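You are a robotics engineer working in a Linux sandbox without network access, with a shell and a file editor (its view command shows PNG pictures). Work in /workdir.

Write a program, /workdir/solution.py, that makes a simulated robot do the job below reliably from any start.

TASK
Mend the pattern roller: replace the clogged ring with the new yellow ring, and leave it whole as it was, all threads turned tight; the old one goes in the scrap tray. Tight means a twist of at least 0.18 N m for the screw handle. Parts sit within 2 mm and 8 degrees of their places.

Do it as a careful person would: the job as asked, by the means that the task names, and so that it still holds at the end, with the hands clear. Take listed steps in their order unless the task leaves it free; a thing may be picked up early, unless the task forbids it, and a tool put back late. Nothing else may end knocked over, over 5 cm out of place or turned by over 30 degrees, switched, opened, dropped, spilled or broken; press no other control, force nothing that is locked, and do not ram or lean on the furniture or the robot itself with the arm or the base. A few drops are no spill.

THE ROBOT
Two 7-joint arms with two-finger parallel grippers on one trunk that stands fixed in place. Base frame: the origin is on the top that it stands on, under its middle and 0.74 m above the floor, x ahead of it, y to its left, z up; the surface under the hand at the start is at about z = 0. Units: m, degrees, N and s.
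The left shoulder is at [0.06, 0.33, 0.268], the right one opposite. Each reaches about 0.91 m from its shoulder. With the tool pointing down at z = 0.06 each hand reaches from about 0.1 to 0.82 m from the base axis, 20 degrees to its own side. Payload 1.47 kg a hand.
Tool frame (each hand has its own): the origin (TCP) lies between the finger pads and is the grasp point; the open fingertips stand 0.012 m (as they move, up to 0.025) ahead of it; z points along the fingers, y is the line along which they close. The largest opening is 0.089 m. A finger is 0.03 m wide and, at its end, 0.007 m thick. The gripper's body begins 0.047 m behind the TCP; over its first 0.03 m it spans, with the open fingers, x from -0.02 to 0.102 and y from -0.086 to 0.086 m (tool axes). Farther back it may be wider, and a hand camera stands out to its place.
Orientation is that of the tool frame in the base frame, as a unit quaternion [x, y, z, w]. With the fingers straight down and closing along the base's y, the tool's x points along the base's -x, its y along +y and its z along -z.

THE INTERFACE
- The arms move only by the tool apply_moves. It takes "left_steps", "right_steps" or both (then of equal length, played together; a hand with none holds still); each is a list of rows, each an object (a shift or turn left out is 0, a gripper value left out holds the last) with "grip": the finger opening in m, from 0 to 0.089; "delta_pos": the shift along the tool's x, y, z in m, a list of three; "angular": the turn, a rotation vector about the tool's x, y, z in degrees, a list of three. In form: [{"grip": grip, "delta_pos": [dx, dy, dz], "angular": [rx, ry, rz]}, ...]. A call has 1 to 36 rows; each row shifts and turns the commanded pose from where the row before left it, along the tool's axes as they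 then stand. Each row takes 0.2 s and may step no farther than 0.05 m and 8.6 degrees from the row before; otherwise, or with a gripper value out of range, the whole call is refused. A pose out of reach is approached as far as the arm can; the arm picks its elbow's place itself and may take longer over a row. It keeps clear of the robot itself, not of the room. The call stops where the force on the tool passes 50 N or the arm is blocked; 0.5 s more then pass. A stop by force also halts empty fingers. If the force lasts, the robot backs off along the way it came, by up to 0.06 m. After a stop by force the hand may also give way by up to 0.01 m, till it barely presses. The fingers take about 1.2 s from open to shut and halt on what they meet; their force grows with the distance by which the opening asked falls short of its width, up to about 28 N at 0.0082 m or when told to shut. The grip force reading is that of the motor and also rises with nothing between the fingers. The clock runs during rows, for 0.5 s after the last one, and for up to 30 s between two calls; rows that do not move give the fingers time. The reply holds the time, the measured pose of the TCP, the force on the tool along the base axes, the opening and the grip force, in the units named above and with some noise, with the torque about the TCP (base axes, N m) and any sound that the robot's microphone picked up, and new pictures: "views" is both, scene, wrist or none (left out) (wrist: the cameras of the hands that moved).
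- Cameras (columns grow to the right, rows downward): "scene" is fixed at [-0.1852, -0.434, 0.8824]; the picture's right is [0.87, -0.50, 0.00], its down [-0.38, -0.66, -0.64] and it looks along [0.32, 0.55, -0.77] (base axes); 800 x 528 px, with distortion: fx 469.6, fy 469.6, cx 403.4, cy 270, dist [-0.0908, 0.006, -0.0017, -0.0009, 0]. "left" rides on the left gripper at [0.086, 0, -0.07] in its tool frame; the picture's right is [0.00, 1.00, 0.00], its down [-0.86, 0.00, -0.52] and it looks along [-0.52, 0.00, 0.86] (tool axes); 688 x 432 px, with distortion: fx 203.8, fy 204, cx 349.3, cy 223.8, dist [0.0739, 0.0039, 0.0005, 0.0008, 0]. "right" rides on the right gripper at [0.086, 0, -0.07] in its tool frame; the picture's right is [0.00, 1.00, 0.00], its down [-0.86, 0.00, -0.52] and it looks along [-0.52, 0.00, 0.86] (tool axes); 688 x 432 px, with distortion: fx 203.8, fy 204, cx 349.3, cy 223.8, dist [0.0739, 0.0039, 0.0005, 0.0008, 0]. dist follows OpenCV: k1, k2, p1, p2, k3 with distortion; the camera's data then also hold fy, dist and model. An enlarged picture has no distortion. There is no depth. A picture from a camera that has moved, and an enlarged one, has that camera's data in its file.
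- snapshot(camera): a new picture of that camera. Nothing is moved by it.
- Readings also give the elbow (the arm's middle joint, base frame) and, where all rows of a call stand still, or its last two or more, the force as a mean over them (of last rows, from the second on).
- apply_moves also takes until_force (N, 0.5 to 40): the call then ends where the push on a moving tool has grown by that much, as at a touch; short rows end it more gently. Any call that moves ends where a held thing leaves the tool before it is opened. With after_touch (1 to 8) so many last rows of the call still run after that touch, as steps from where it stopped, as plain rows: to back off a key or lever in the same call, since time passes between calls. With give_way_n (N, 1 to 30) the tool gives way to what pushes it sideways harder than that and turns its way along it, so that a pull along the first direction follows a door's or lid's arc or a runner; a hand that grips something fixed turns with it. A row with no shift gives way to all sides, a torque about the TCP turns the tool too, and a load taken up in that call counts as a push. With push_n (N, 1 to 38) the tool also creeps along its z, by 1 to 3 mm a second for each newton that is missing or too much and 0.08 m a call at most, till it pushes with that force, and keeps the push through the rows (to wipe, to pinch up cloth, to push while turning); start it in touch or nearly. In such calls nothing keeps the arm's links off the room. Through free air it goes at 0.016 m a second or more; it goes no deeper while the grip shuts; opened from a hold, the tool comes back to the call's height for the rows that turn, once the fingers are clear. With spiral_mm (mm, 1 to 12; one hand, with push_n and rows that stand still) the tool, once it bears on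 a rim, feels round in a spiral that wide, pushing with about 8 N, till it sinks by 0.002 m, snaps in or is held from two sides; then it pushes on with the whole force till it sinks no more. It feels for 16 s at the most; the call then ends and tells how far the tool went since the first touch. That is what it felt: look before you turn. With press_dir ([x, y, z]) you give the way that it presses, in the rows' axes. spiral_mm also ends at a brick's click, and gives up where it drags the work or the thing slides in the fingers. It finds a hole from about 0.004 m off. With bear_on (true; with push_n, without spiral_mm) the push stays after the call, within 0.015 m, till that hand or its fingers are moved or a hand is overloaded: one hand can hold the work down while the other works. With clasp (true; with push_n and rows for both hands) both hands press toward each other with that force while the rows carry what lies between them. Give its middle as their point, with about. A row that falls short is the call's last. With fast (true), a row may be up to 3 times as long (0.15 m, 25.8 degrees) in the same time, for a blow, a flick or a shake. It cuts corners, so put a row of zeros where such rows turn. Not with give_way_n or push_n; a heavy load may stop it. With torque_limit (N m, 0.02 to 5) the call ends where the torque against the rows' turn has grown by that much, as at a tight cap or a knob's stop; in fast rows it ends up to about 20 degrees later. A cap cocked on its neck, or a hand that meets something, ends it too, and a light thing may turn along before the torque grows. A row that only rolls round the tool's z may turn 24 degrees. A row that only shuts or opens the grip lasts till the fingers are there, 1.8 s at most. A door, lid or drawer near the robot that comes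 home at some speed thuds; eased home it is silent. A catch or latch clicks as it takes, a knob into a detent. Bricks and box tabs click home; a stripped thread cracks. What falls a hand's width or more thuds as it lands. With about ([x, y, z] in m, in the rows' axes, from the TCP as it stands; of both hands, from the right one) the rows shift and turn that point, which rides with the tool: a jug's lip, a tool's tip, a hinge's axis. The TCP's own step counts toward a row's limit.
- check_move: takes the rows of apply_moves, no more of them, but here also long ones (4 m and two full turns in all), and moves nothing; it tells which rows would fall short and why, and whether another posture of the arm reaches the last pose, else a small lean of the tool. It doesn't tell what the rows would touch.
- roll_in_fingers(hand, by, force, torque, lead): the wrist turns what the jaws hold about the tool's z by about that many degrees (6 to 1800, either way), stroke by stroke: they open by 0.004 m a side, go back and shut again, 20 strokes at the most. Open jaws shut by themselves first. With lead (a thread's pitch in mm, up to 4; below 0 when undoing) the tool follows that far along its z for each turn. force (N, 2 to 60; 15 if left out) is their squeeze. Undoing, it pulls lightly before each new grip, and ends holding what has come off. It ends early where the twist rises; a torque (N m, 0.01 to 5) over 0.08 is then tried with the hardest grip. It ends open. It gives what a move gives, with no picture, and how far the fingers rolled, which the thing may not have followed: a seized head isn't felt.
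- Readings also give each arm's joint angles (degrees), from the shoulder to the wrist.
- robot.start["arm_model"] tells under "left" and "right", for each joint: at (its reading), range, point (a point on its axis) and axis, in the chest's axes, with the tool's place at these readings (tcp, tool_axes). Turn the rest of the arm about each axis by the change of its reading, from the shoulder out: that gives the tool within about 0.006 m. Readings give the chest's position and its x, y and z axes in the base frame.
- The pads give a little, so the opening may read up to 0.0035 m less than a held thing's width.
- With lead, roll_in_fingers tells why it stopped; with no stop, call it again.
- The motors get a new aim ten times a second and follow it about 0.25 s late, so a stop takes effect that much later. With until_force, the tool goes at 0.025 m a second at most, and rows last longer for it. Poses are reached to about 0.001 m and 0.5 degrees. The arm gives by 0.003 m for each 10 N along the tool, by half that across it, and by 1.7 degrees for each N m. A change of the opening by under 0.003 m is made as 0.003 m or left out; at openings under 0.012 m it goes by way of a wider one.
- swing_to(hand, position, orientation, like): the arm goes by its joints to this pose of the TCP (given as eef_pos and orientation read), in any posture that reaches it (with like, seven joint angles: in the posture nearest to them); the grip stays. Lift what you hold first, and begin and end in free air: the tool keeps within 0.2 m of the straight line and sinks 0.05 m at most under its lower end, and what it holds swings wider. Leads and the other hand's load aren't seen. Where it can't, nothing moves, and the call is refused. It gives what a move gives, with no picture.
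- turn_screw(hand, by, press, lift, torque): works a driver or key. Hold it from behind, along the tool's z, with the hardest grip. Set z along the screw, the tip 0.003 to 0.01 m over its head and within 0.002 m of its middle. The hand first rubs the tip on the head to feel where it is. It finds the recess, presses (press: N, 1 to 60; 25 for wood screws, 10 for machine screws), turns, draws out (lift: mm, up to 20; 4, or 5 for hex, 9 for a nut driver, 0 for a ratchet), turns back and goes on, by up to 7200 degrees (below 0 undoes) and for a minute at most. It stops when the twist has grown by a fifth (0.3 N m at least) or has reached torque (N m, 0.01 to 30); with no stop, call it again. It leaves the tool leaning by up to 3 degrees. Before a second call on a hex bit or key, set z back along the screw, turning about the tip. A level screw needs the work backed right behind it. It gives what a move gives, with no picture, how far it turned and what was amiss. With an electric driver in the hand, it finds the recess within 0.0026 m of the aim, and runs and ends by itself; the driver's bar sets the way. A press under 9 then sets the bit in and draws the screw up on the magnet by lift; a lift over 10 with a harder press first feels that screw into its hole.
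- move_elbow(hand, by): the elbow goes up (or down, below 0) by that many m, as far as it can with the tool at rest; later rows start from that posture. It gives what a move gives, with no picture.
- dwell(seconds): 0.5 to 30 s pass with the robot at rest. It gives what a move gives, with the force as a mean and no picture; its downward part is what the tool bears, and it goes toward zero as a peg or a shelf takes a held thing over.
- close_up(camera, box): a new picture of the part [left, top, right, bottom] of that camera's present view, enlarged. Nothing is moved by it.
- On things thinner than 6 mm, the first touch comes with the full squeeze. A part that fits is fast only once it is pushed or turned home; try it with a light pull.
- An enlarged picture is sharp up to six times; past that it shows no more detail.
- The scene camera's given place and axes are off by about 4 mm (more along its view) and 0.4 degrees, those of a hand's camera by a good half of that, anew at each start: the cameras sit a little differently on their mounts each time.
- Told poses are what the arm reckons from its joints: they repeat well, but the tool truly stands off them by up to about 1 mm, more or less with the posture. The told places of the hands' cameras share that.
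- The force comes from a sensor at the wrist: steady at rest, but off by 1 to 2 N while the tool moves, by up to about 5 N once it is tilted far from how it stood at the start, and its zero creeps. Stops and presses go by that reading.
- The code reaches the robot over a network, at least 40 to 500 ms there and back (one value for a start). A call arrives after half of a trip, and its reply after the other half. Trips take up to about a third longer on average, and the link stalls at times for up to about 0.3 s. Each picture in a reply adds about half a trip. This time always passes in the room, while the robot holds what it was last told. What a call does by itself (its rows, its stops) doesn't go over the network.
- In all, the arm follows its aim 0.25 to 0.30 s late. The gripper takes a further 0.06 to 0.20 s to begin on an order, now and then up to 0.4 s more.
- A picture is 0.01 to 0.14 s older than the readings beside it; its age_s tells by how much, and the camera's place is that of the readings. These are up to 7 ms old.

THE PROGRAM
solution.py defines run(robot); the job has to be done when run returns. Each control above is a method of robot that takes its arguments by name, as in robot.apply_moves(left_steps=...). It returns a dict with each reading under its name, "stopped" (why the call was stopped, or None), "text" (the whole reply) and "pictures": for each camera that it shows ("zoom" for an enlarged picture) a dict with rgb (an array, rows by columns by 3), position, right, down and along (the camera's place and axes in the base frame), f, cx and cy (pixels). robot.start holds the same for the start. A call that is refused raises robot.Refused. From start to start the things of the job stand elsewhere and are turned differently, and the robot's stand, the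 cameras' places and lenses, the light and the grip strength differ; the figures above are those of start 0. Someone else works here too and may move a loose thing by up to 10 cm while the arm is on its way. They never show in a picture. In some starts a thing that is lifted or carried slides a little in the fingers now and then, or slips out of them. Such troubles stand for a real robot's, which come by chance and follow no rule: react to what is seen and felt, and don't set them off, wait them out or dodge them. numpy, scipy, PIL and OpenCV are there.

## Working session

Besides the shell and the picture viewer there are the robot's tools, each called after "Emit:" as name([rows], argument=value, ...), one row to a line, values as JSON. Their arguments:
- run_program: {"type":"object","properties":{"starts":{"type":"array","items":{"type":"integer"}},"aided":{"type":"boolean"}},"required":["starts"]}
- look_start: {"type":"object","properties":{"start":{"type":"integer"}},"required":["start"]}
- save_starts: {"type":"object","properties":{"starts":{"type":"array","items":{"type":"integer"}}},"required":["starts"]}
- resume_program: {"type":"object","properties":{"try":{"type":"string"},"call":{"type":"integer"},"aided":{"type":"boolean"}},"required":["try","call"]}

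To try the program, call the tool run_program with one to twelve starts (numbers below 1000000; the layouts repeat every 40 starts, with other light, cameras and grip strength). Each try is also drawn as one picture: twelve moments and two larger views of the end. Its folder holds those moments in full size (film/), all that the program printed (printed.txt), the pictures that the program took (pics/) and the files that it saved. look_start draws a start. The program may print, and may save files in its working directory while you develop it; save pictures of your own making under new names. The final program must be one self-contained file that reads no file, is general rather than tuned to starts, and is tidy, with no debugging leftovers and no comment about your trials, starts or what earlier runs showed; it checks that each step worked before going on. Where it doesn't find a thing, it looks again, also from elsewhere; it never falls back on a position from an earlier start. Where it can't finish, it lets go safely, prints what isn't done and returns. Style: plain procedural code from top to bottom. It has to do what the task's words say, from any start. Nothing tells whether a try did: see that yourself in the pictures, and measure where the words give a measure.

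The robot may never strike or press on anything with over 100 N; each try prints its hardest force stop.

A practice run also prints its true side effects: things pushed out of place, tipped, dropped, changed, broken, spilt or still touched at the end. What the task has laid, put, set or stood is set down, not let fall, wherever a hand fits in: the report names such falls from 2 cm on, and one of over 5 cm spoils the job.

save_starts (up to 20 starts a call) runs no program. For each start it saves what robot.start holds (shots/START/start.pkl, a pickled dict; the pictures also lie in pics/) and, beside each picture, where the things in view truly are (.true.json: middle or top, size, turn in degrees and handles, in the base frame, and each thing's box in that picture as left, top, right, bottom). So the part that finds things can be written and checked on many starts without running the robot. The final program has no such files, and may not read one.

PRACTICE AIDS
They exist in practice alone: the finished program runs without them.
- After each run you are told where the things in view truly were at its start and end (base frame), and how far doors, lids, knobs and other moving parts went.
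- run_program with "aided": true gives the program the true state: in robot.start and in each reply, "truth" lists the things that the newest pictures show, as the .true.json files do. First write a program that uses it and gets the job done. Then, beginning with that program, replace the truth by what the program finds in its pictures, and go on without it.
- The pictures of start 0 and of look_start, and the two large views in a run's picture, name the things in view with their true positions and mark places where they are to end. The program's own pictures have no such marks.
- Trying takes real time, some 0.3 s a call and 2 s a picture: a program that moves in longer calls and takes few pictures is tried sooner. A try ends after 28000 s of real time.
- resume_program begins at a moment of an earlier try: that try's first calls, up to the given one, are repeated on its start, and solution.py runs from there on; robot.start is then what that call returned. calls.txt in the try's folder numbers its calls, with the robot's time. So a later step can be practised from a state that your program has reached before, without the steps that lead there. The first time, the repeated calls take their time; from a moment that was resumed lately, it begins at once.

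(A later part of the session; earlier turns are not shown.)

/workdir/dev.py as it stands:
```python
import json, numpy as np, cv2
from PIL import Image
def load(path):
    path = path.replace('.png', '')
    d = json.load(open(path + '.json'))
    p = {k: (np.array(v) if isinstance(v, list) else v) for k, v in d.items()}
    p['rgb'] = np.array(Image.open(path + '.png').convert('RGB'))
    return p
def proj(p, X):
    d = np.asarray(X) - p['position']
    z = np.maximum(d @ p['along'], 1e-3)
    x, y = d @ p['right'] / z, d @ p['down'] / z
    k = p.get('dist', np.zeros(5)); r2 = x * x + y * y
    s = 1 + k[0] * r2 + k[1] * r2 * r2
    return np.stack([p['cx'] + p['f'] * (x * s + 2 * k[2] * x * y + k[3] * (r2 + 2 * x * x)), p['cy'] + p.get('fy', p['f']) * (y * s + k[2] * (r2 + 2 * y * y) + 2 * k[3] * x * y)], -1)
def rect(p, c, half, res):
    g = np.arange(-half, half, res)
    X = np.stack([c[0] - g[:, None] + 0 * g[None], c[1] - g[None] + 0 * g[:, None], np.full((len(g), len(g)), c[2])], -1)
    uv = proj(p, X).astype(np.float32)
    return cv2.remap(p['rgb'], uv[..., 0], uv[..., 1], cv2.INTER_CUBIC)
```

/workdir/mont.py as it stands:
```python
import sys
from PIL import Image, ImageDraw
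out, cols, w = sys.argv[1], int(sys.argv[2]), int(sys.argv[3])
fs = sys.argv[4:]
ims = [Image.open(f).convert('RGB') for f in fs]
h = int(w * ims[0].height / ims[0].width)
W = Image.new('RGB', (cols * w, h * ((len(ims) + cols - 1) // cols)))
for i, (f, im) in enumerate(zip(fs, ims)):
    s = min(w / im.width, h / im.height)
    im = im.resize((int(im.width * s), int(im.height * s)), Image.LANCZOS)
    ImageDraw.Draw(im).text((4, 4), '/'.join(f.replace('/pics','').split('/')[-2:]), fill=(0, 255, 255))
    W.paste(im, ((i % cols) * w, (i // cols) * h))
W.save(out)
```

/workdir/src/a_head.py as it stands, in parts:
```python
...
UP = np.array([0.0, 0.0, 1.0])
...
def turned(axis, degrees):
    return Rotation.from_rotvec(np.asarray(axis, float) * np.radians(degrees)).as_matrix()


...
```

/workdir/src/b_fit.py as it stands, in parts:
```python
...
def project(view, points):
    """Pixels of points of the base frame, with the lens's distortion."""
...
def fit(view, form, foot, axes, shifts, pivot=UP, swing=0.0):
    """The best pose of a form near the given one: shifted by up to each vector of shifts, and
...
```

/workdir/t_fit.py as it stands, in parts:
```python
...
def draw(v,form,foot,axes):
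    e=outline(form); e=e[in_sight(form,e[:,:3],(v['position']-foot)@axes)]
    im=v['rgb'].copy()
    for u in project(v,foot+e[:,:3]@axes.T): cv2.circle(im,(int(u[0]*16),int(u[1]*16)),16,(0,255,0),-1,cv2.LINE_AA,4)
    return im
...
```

```bash
cd /workdir; grep -E "in |tighten|weighs|threaded|tray red" runs/014_start1/log.txt | cut -c1-250; echo; grep -E " in |tighten|weighs|threaded|tray red" runs/014_start5/log.txt | cut -c1-250
```

```text
239s #114 handle weighs 0.57 180 | [0.13, 0.139, 0.204] y90.0 t0
429s #224 tray red 36 0.805
477s #253 threaded yellow ring 4.7 [-0.88 -1.44  0.49] | [0.13, 0.139, 0.098] y148.0 t0
518s #278 threaded lower spacer 2.7 [-0.48 -0.51  0.78] | [0.131, 0.141, 0.112] y-89.0 t0 [0.208, -0.024, 0.005] y-88.0 t0
555s #300 threaded blue ring 3.7 [-0.76 -0.57  0.91] | [0.13, 0.141, 0.125] y-87.0 t0
595s #326 threaded upper spacer 3.5 [-0.71 -0.4   1.44] | [0.13, 0.141, 0.111] y-89.0 t0 [0.13, 0.14, 0.138] y-87.0 t0
635s #352 threaded red ring 3.7 [-0.56 -0.21  0.92] | [0.13, 0.14, 0.152] y-88.0 t1
677s #378 threaded handle 4.2 [-0.43 -0.09  0.72] | [0.13, 0.14, 0.195] y60.0 t0
699s #392 in 0 None [  0.209 -30.   ] [-0.4  -0.22  0.65] [ 0.05 -0.11  0.02] 0.024 | [0.129, 0.14, 0.195] y-120.0 t0
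710s #397 in 1 None [  0.209 -30.   ] [-0.13 -0.47  0.84] [ 0.07 -0.09  0.02] 0.024 | [0.129, 0.14, 0.194] y60.0 t0
722s #402 in 2 None [  0.208 -30.   ] [-0.52 -0.19  0.69] [ 0.02 -0.12  0.01] 0.024 | [0.13, 0.14, 0.193] y-120.0 t0
733s #407 in 3 None [  0.208 -30.   ] [-0.43 -0.57  3.8 ] [ 0.   -0.07  0.03] 0.024 | [0.13, 0.14, 0.193] y60.0 t0
744s #412 in 4 None [  0.207 -30.   ] [0.24 0.15 1.1 ] [ 0.14 -0.21  0.04] 0.024 | [0.129, 0.14, 0.192] y-119.0 t0
756s #417 in 5 None [  0.206 -30.   ] [-0.6  -0.26  0.82] [ 0.06 -0.12  0.02] 0.024 | [0.13, 0.14, 0.192] y60.0 t0
767s #422 in 6 None [  0.206 -30.   ] [-0.64 -0.18  0.88] [ 0.06 -0.15  0.01] 0.024 | [0.13, 0.14, 0.191] y-120.0 t0
779s #427 in 7 None [  0.205 -30.   ] [-0.96  0.04  0.73] [0.14 0.02 0.02] 0.024 | [0.13, 0.14, 0.19] y60.0 t0
791s #432 in 8 None [  0.204 -30.   ] [-1.11  0.15  0.97] [ 0.1  -0.02  0.02] 0.024 | [0.129, 0.14, 0.19] y-120.0 t0
813s #438 in 9 None [  0.204 -30.   ] [-0.07  0.24  0.76] [ 0.07 -0.15  0.04] 0.024 | [0.13, 0.14, 0.189] y60.0 t0
836s #444 in 10 None [  0.203 -30.   ] [-0.4  -0.18  0.56] [ 0.07 -0.18  0.03] 0.024 | [0.13, 0.14, 0.189] y-120.0 t0
860s #450 in 11 None [  0.203 -30.   ] [-0.33 -0.03  0.5 ] [ 0.07 -0.11  0.05] 0.024 | [0.13, 0.14, 0.188] y61.0 t0
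871s #455 in 12 stopped in row 4 (right hand): the torque grew by the amount asked; the commanded pose is now the measured one [  0.202 147.59 ] [-0.81 -0.33  0.6 ] [ 0.05 -0.08  0.01] 0.024 | [0.13, 0.14, 0.188] y58.0 t0
874s #457   tighten 145.59 [-0.44 -0.05  0.53] [ 0.05 -0.14  0.02] 0.024 | [0.13, 0.14, 0.188] y56.0 t0
876s #459   tighten 143.59 [-0.37  0.1   0.63] [ 0.05 -0.11  0.12] 0.024 | [0.13, 0.14, 0.188] y54.0 t0
879s #461   tighten 141.59 [-0.54 -0.04  0.69] [ 0.04 -0.11  0.09] 0.024 | [0.13, 0.14, 0.188] y52.0 t0
882s #463   tighten 139.59 [-0.39 -0.12  0.69] [ 0.03 -0.11  0.12] 0.024 | [0.13, 0.14, 0.188] y50.0 t0
884s #465   tighten 137.59 [-0.38 -0.18  0.75] [ 0.05 -0.1   0.19] 0.024 | [0.13, 0.14, 0.188] y48.0 t0
887s #467   tighten 135.59 [-0.34 -0.27  0.87] [ 0.04 -0.11  0.2 ] 0.024 | [0.13, 0.14, 0.188] y46.0 t0
890s #469   tighten 133.59 [-0.45 -0.11  0.87] [ 0.05 -0.11  0.2 ] 0.024 | [0.13, 0.14, 0.188] y45.0 t0
893s #471   tighten 131.59 [-0.46 -0.35  0.75] [ 0.07 -0.12  0.24] 0.024 | [0.13, 0.14, 0.188] y42.0 t0
895s #473   tighten 129.59 [-0.33 -0.4   0.68] [ 0.08 -0.09  0.25] 0.024 | [0.13, 0.14, 0.188] y41.0 t0
898s #475   tighten 127.59 [-0.24 -0.22  0.68] [ 0.04 -0.08  0.28] 0.024 | [0.13, 0.14, 0.188] y39.0 t0
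901s #477   tighten 125.59 [-0.13 -0.24  0.54] [ 0.05 -0.09  0.35] 0.024 | [0.13, 0.14, 0.188] y37.0 t0
904s #479   tighten 125.59 [-0.52 -0.23  0.44] [ 0.04 -0.1   0.01] 0.04 | [0.13, 0.14, 0.188] y38.0 t0

288s #136 handle weighs 0.56 180 | [0.07, -0.14, 0.204] y-90.0 t0
498s #256 tray red 65 1.0
545s #284 threaded yellow ring 4.2 [0.11 0.2  0.19] | [0.071, -0.141, 0.098] y4.0 t1
589s #310 threaded lower spacer 2.1 [0.03 0.35 0.46] | [0.071, -0.141, 0.112] y91.0 t1 [0.219, -0.205, 0.005] y62.0 t0
631s #336 threaded blue ring 3.9 [-0.18  0.31  0.16] | [0.071, -0.141, 0.125] y92.0 t0
668s #359 threaded upper spacer 4.0 [0.04 0.58 0.85] | [0.071, -0.142, 0.111] y91.0 t1 [0.071, -0.142, 0.139] y93.0 t0
709s #385 threaded red ring 3.8 [0.09 0.55 0.49] | [0.07, -0.142, 0.152] y92.0 t0
749s #411 threaded handle 10.6 [-0.03  0.11  0.02] | [0.068, -0.142, 0.201] y120.0 t0
759s #418 threaded handle 10.4 [-0.06  0.28  0.  ] | [0.066, -0.143, 0.201] y120.0 t0
769s #425 threaded handle 5.1 [0.27 0.75 0.29] | [0.07, -0.141, 0.195] y120.0 t0
801s #442 in 0 None [   0.209 -150.   ] [-0.47  0.09  0.09] [-0.1   0.07  0.01] 0.024 | [0.071, -0.14, 0.195] y-60.0 t0
813s #447 in 1 None [   0.209 -150.   ] [-0.23  0.35  0.05] [-0.06  0.    0.  ] 0.024 | [0.07, -0.14, 0.194] y120.0 t0
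824s #452 in 2 None [   0.208 -150.   ] [-0.18  0.28  0.  ] [-0.08  0.03  0.  ] 0.024 | [0.071, -0.141, 0.193] y-60.0 t0
836s #457 in 3 None [   0.208 -150.   ] [-0.26  0.43 -0.02] [-0.06  0.04  0.02] 0.024 | [0.071, -0.141, 0.193] y121.0 t0
847s #462 in 4 None [   0.207 -150.   ] [-1.29  0.28  3.  ] [-0.08  0.14  0.03] 0.024 | [0.071, -0.14, 0.192] y-60.0 t0
859s #467 in 5 None [   0.206 -150.   ] [-1.08  0.51  3.  ] [-0.13  0.14  0.02] 0.024 | [0.071, -0.141, 0.192] y120.0 t0
871s #472 in 6 None [   0.206 -150.   ] [-1.24  0.91  0.19] [0.01 0.13 0.03] 0.024 | [0.071, -0.141, 0.191] y-60.0 t0
882s #477 in 7 None [   0.205 -150.   ] [-0.1   0.42 -0.06] [-0.08  0.06  0.  ] 0.024 | [0.07, -0.141, 0.19] y121.0 t0
894s #482 in 8 None [   0.204 -150.   ] [-0.53  0.36 -0.06] [-0.07  0.03  0.03] 0.024 | [0.071, -0.141, 0.19] y-59.0 t0
917s #488 in 9 None [   0.204 -150.   ] [-0.11  0.12 -0.05] [-0.07  0.    0.02] 0.024 | [0.071, -0.14, 0.189] y120.0 t0
941s #494 in 10 None [   0.203 -150.   ] [-0.01  0.09 -0.03] [-0.05  0.02  0.01] 0.024 | [0.071, -0.14, 0.189] y-60.0 t0
965s #500 in 11 None [   0.203 -150.   ] [-0.23  0.06 -0.03] [-0.05  0.02  0.03] 0.024 | [0.071, -0.141, 0.189] y120.0 t0
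976s #505 in 12 stopped in row 4 (left hand): the torque grew by the amount asked; the commanded pose is now the measured one [ 0.202 28.6  ] [-0.12  0.1  -0.04] [-0.09  0.06 -0.01] 0.024 | [0.07, -0.14, 0.188] y119.0 t0
979s #507   tighten 26.6 [0.19 0.43 0.12] [-0.02  0.01  0.01] 0.024 | [0.07, -0.14, 0.188] y117.0 t0
981s #509   tighten 24.6 [-0.01  0.34 -0.02] [-0.04  0.01  0.13] 0.024 | [0.07, -0.14, 0.188] y115.0 t0
984s #511   tighten 22.6 [-0.04  0.24 -0.13] [-0.05  0.01  0.16] 0.024 | [0.07, -0.14, 0.188] y113.0 t0
987s #513   tighten 20.6 [-0.05  0.11 -0.09] [-0.04  0.02  0.21] 0.024 | [0.07, -0.14, 0.188] y111.0 t0
990s #515   tighten 18.6 [-0.17  0.06 -0.12] [-0.04  0.    0.19] 0.024 | [0.07, -0.14, 0.188] y109.0 t0
992s #517   tighten 16.6 [-0.2   0.05  0.02] [-0.03 -0.02  0.2 ] 0.024 | [0.07, -0.14, 0.188] y108.0 t0
995s #519   tighten 14.6 [-0.23 -0.06 -0.09] [-0.03 -0.01  0.23] 0.024 | [0.07, -0.14, 0.188] y105.0 t0
998s #521   tighten 12.6 [-0.17 -0.09 -0.03] [-0.04  0.    0.25] 0.024 | [0.07, -0.14, 0.188] y104.0 t0
1001s #523   tighten 10.6 [-0.14 -0.18 -0.1 ] [-0.02  0.    0.28] 0.024 | [0.07, -0.14, 0.188] y101.0 t0
1003s #525   tighten 8.6 [-0.27 -0.09 -0.03] [-0.04 -0.01  0.33] 0.024 | [0.07, -0.14, 0.188] y100.0 t0
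1007s #527   tighten 8.6 [ 0.06  0.11 -0.13] [-0.03 -0.01  0.  ] 0.04 | [0.07, -0.14, 0.188] y100.0 t0
```

View /workdir/runs/014_start1/film.png

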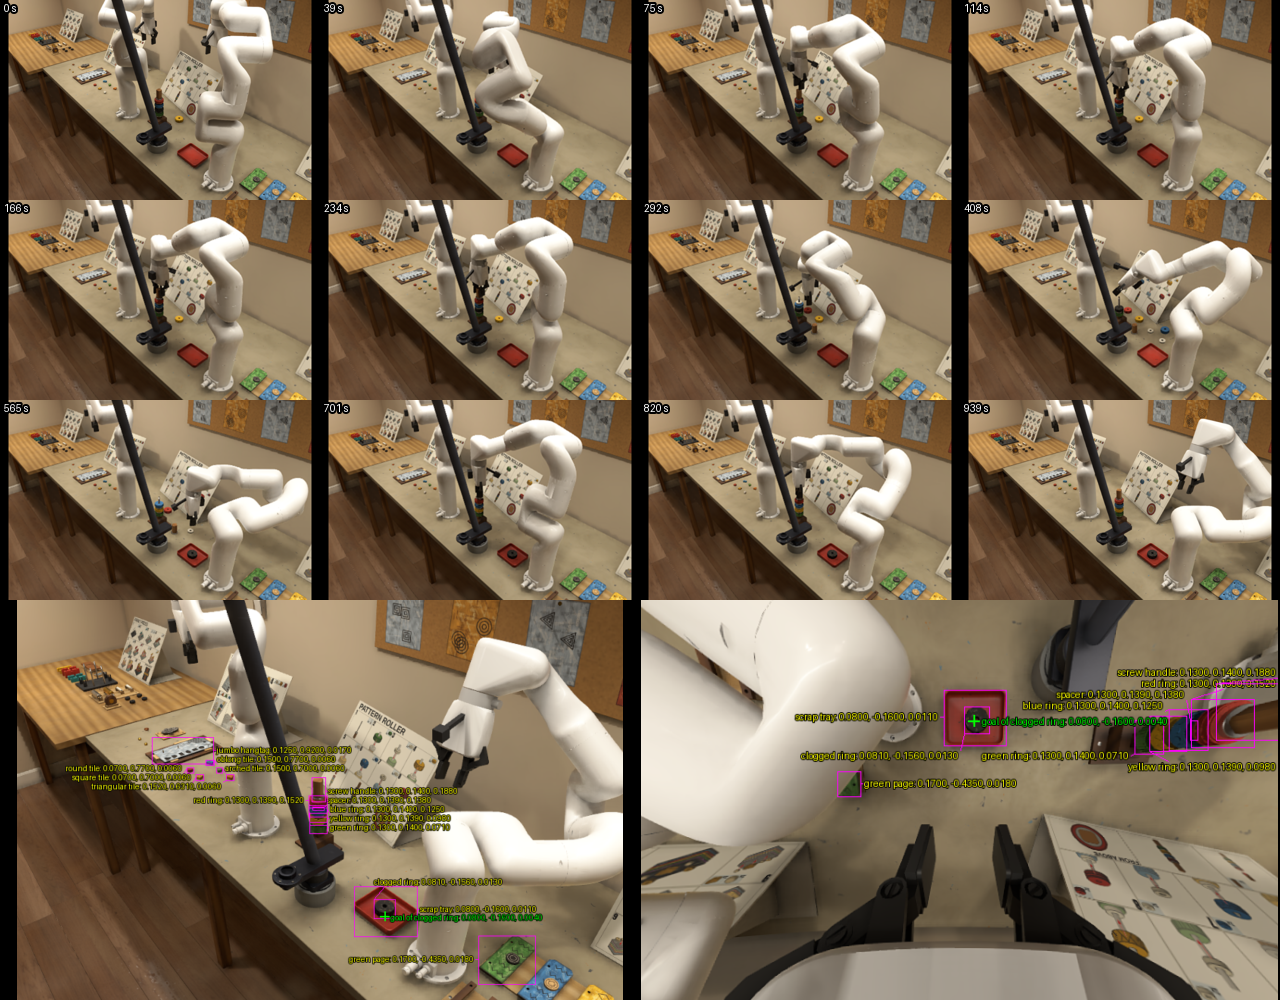

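```bash
cd /workdir && grep -E "load|measure handle" runs/014_start[15]/log.txt | cut -c11-220; cat runs/014_start5/calls.txt | sed -n 1,12p; ls runs/014_start5/pics | grep zoom.png | tr '\n' ' '
```

```text
tart1/log.txt:247s #119 load handle 0.49 [-2.145 -0.    -4.095] 0.0 ac 2.0 al 4.2 nominal [136.894  23.548  73.901] yaw 60.0 | [0.137, 0.024, 0.099] y-30.0 t0
tart1/log.txt:282s #139 load red ring 0.77 [-0.455  0.    -2.08 ] 0.0 ac 1.2 al 1.8 nominal [243.82  193.156  70.997] yaw 150.0 | [0.244, 0.193, 0.079] y-88.0 t0
tart1/log.txt:315s #158 load upper spacer 0.69 [-0.254 -0.    -1.17 ] 0.8 ac 0.6 al 1.0 nominal [207.749 -24.854  71.301] yaw 150.0 | [0.13, 0.14, 0.111] y-88.0 t0 [0.208, -0.024, 0.076] y-88.0 t0
tart1/log.txt:351s #178 load blue ring 0.73 [-0.331  0.    -0.91 ] 0.5 ac 0.4 al 0.9 nominal [267.111 -73.482  70.5  ] yaw 180.0 | [0.267, -0.073, 0.08] y-58.0 t0
tart1/log.txt:388s #198 load lower spacer 0.69 [-0.774 -0.    -0.715] 0.8 ac 0.1 al 1.1 nominal [ 195.761 -119.04    68.699] yaw 150.0 | [0.197, -0.119, 0.074] y-88.0 t0 [0.208, -0.024, 0.005] y-88.0 t0
tart1/log.txt:431s #226 load clogged ring 0.69 [1.022 0.    0.065] -0.3 ac 1.0 al -0.2 nominal [  80.834 -155.852   75.003] yaw 180.0 | [0.081, -0.156, 0.084] y-18.0 t1
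tart1/log.txt:464s #247 load yellow ring 0.76 [ 0.271 -0.    -1.299] -0.9 ac 0.4 al 1.3 nominal [129.699 140.539 190.629] yaw 110.0 | [0.13, 0.14, 0.199] y148.0 t0
tart1/log.txt:508s #273 load lower spacer 0.65 [-1.459 -0.    -1.884] 1.2 ac 0.2 al 2.4 nominal [129.005 139.625 190.8  ] yaw 150.0 | [0.13, 0.14, 0.195] y-88.0 t0 [0.208, -0.024, 0.005] y-88.0 t0
tart1/log.txt:547s #297 load blue ring 0.84 [-0.532  0.    -0.519] -0.8 ac 0.0 al 0.7 nominal [130.112 140.734 190.498] yaw 150.0 | [0.131, 0.14, 0.199] y-87.0 t0
tart1/log.txt:584s #320 load upper spacer 0.73 [-0.579  0.    -0.715] 0.8 ac 0.1 al 0.9 nominal [129.545 140.905 188.9  ] yaw 150.0 | [0.13, 0.141, 0.111] y-89.0 t0 [0.13, 0.14, 0.193] y-88.0 t0
tart1/log.txt:624s #346 load red ring 0.79 [-1.259  0.    -1.56 ] 0.2 ac 0.3 al 2.0 nominal [128.233 140.285 189.4  ] yaw 150.0 | [0.129, 0.14, 0.198] y-88.0 t0
tart1/log.txt:648s #361 measure handle 0.56 [138.405  25.3     0.   ] | [0.138, 0.026, 0.027] y-30.0 t0
tart1/log.txt:666s #372 load handle 0.53 [-3.166  0.    -1.616] 1.5 ac 0.5 al 3.5 nominal [129.375 141.011 189.6  ] yaw 150.0 | [0.129, 0.141, 0.217] y60.0 t0
tart1/log.txt:682s #382 measure handle 0.57 [130.99  138.917 168.   ] | [0.13, 0.14, 0.195] y60.0 t0
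tart5/log.txt:322s #160 load handle 0.48 [-4.722  0.    -1.163] 1.3 ac 1.9 al 4.5 nominal [ 172.046 -144.08    69.799] yaw -120.0 | [0.173, -0.143, 0.097] y150.0 t0
tart5/log.txt:356s #180 load red ring 0.73 [-2.109 -0.    -1.885] 0.6 ac 0.1 al 2.8 nominal [ 244.071 -107.988   70.9  ] yaw -150.0 | [0.244, -0.108, 0.079] y92.0 t0
tart5/log.txt:388s #198 load upper spacer 0.66 [-2.198  0.    -1.948] 1.5 ac 0.3 al 2.9 nominal [ 219.557 -204.229   70.5  ] yaw -180.0 | [0.219, -0.204, 0.075] y62.0 t0
tart5/log.txt:424s #218 load blue ring 0.78 [-0.786  0.    -1.365] 0.4 ac 0.5 al 1.5 nominal [255.9   -23.59   70.199] yaw -150.0 | [0.255, -0.024, 0.079] y92.0 t0
tart5/log.txt:459s #236 load lower spacer 0.61 [-0.774  0.    -0.585] 0.8 ac 0.2 al 1.0 nominal [219.691  60.553  70.102] yaw -150.0 | [0.219, 0.06, 0.075] y91.0 t0 [0.219, -0.205, 0.005] y62.0 t0
tart5/log.txt:500s #258 load clogged ring 0.74 [-0.921 -0.    -0.779] 0.9 ac 0.8 al 0.9 nominal [119.413 157.668  74.105] yaw -165.0 | [0.119, 0.158, 0.083] y36.0 t0
tart5/log.txt:531s #278 load yellow ring 0.77 [ 0.071  0.    -1.105] -0.5 ac 0.2 al 1.1 nominal [  70.629 -140.892  189.508] yaw -110.0 | [0.07, -0.141, 0.198] y4.0 t0
tart5/log.txt:576s #304 load lower spacer 0.56 [-3.013  0.    -2.337] 2.0 ac 0.6 al 3.8 nominal [  70.28  -140.575  189.1  ] yaw -150.0 | [0.071, -0.142, 0.194] y91.0 t0 [0.219, -0.205, 0.005] y62.0 t0
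tart5/log.txt:619s #330 load blue ring 0.61 [-2.263  0.    -1.819] 0.8 ac 0.2 al 2.9 nominal [  70.238 -140.975  189.4  ] yaw -150.0 | [0.07, -0.141, 0.198] y92.0 t0
tart5/log.txt:660s #355 load upper spacer 0.58 [-2.476  0.    -2.21 ] -0.8 ac 0.3 al 3.3 nominal [  70.817 -141.085  189.795] yaw -150.0 | [0.07, -0.141, 0.111] y92.0 t0 [0.071, -0.142, 0.194] y92.0 t1
tart5/log.txt:698s #379 load red ring 0.65 [-0.018  0.    -0.065] -0.3 ac 0.0 al 0.1 nominal [  71.68 -141.22  190.5 ] yaw -150.0 | [0.071, -0.141, 0.2] y92.0 t0
tart5/log.txt:720s #394 measure handle 0.64 [ 172.52  -146.925    0.   ] | [0.171, -0.148, 0.027] y150.0 t0
tart5/log.txt:738s #405 load handle 0.49 [-2.083  0.     0.662] 4.4 ac 1.7 al 1.3 nominal [  70.483 -140.257  189.301] yaw -150.0 | [0.069, -0.141, 0.217] y120.0 t0
tart5/log.txt:774s #429 measure handle 0.59 [  71.438 -140.067  168.   ] | [0.07, -0.14, 0.195] y120.0 t0
1 5.4 s apply_moves
2 9.6 s swing_to
3 13.1 s apply_moves
4 19.4 s swing_to
5 22.1 s swing_to
6 26.8 s apply_moves
7 27.1 s check_move
8 29.4 s apply_moves
9 30.6 s apply_moves
10 30.9 s snapshot
11 31.4 s check_move
12 33.3 s apply_moves
058_zoom.png 063_zoom.png 068_zoom.png 073_zoom.png 078_zoom.png 194_zoom.png 203_zoom.png 215_zoom.png 225_zoom.png 235_zoom.png 245_zoom.png 257_zoom.png 266_zoom.png 276_zoom.png 286_zoom.png 300_zoom.png 309_zoom.png 321_zoom.png 332_zoom.png 337_zoom.png 349_zoom.png 359_zoom.png 364_zoom.png 376_zoom.png 386_zoom.png 392_zoom.png 402_zoom.png 410_zoom.png 416_zoom.png 427_zoom.png 437_zoom.png 443_zoom.png 454_zoom.png 479_zoom.png 
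```

```bash
cd /workdir && ls runs/014_start1/pics | grep zoom.png | tr '\n' ' '; python mont.py v/a.png 3 560 runs/014_start5/pics/{194,454,443,479,349,364}_zoom.png
```

```text
033_zoom.png 038_zoom.png 043_zoom.png 048_zoom.png 053_zoom.png 150_zoom.png 160_zoom.png 172_zoom.png 182_zoom.png 193_zoom.png 203_zoom.png 215_zoom.png 225_zoom.png 237_zoom.png 246_zoom.png 267_zoom.png 277_zoom.png 289_zoom.png 300_zoom.png 305_zoom.png 317_zoom.png 326_zoom.png 331_zoom.png 342_zoom.png 349_zoom.png 355_zoom.png 366_zoom.png 377_zoom.png 382_zoom.png 393_zoom.png 404_zoom.png 409_zoom.png 421_zoom.png 431_zoom.png 
```

View /workdir/v/a.png

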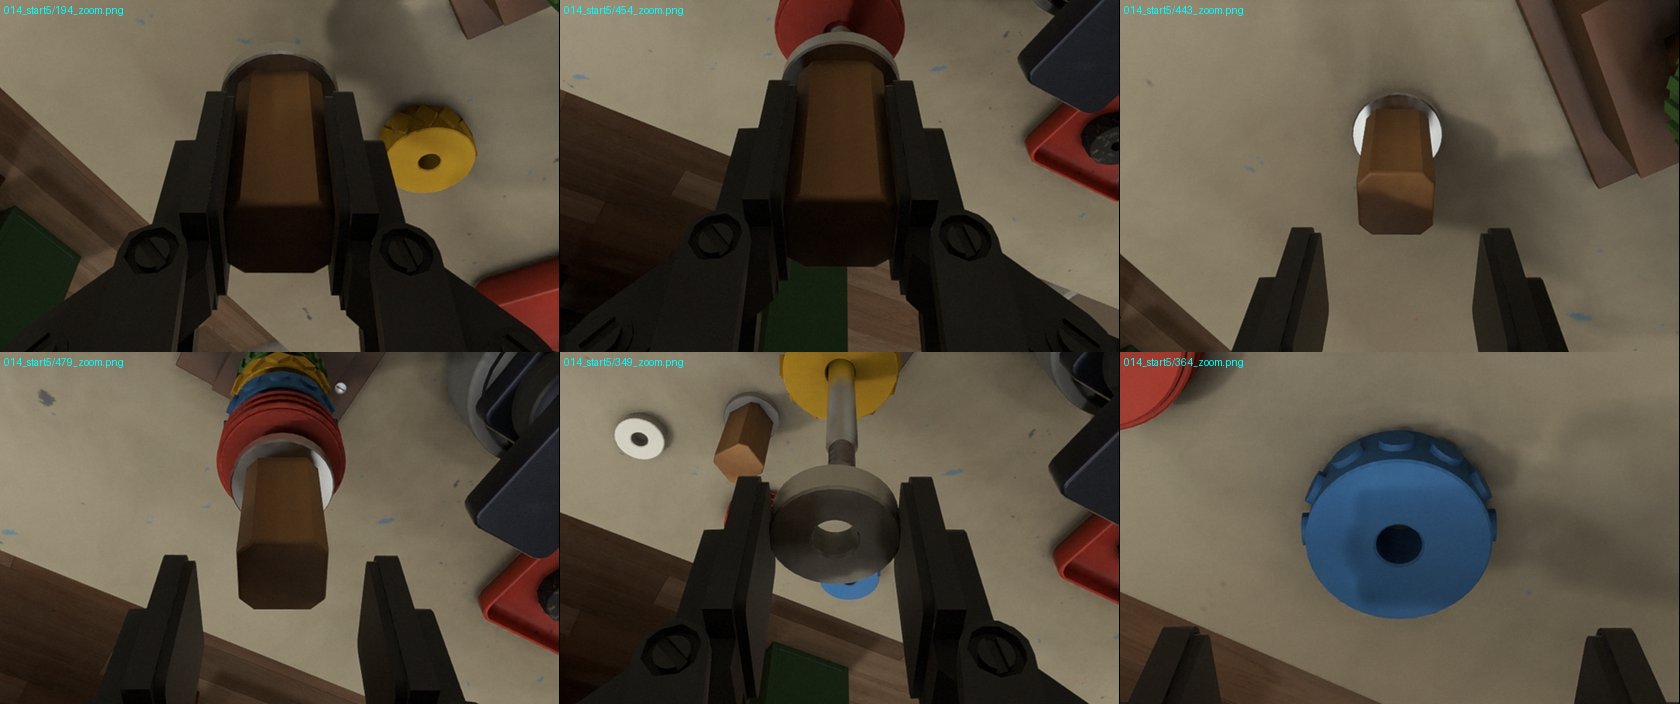

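```bash
cd /workdir && cat > t_h.py <<'E'
from t_fit import *
P='runs/014_start5/pics/'
out=[]
for n,foot,yaw in (('443',(0.171,-0.148,0),150),('479',(0.07,-0.14,0.168),120),('454',(0.069,-0.141,0.19),120),('194',(0.173,-0.143,0.07),150)):
    v=load(P+n+'_zoom'); foot=np.array(foot)
    s,f,ax=fit(v,'handle',foot,turned(UP,yaw),np.eye(3)*0.006,UP,3)
    print(n,round(s,2),(f-foot)*1000, v['rgb'].shape)
    v['rgb']=np.clip(255*(v['rgb']/255.)**0.6,0,255).astype(np.uint8)
    im=draw(v,'handle',f,ax); c=project(v,f+0.03*UP).astype(int)
    h=im.shape[0]; x0=np.clip(c[0]-190,0,im.shape[1]-380)
    out.append(np.vstack([im[:,x0:x0+380],v['rgb'][:,x0:x0+380]]))
Image.fromarray(np.hstack(out)).save('v/a.png')
E
python t_h.py
```

```text
443 0.7 [ 3.7   3.57 -5.46] (433, 688, 3)
479 0.59 [ 4.09  0.85 -3.96] (433, 688, 3)
454 0.46 [ 5.85  2.6  -5.53] (433, 688, 3)
194 0.48 [ 4.1  4.1 -5.2] (433, 688, 3)
```

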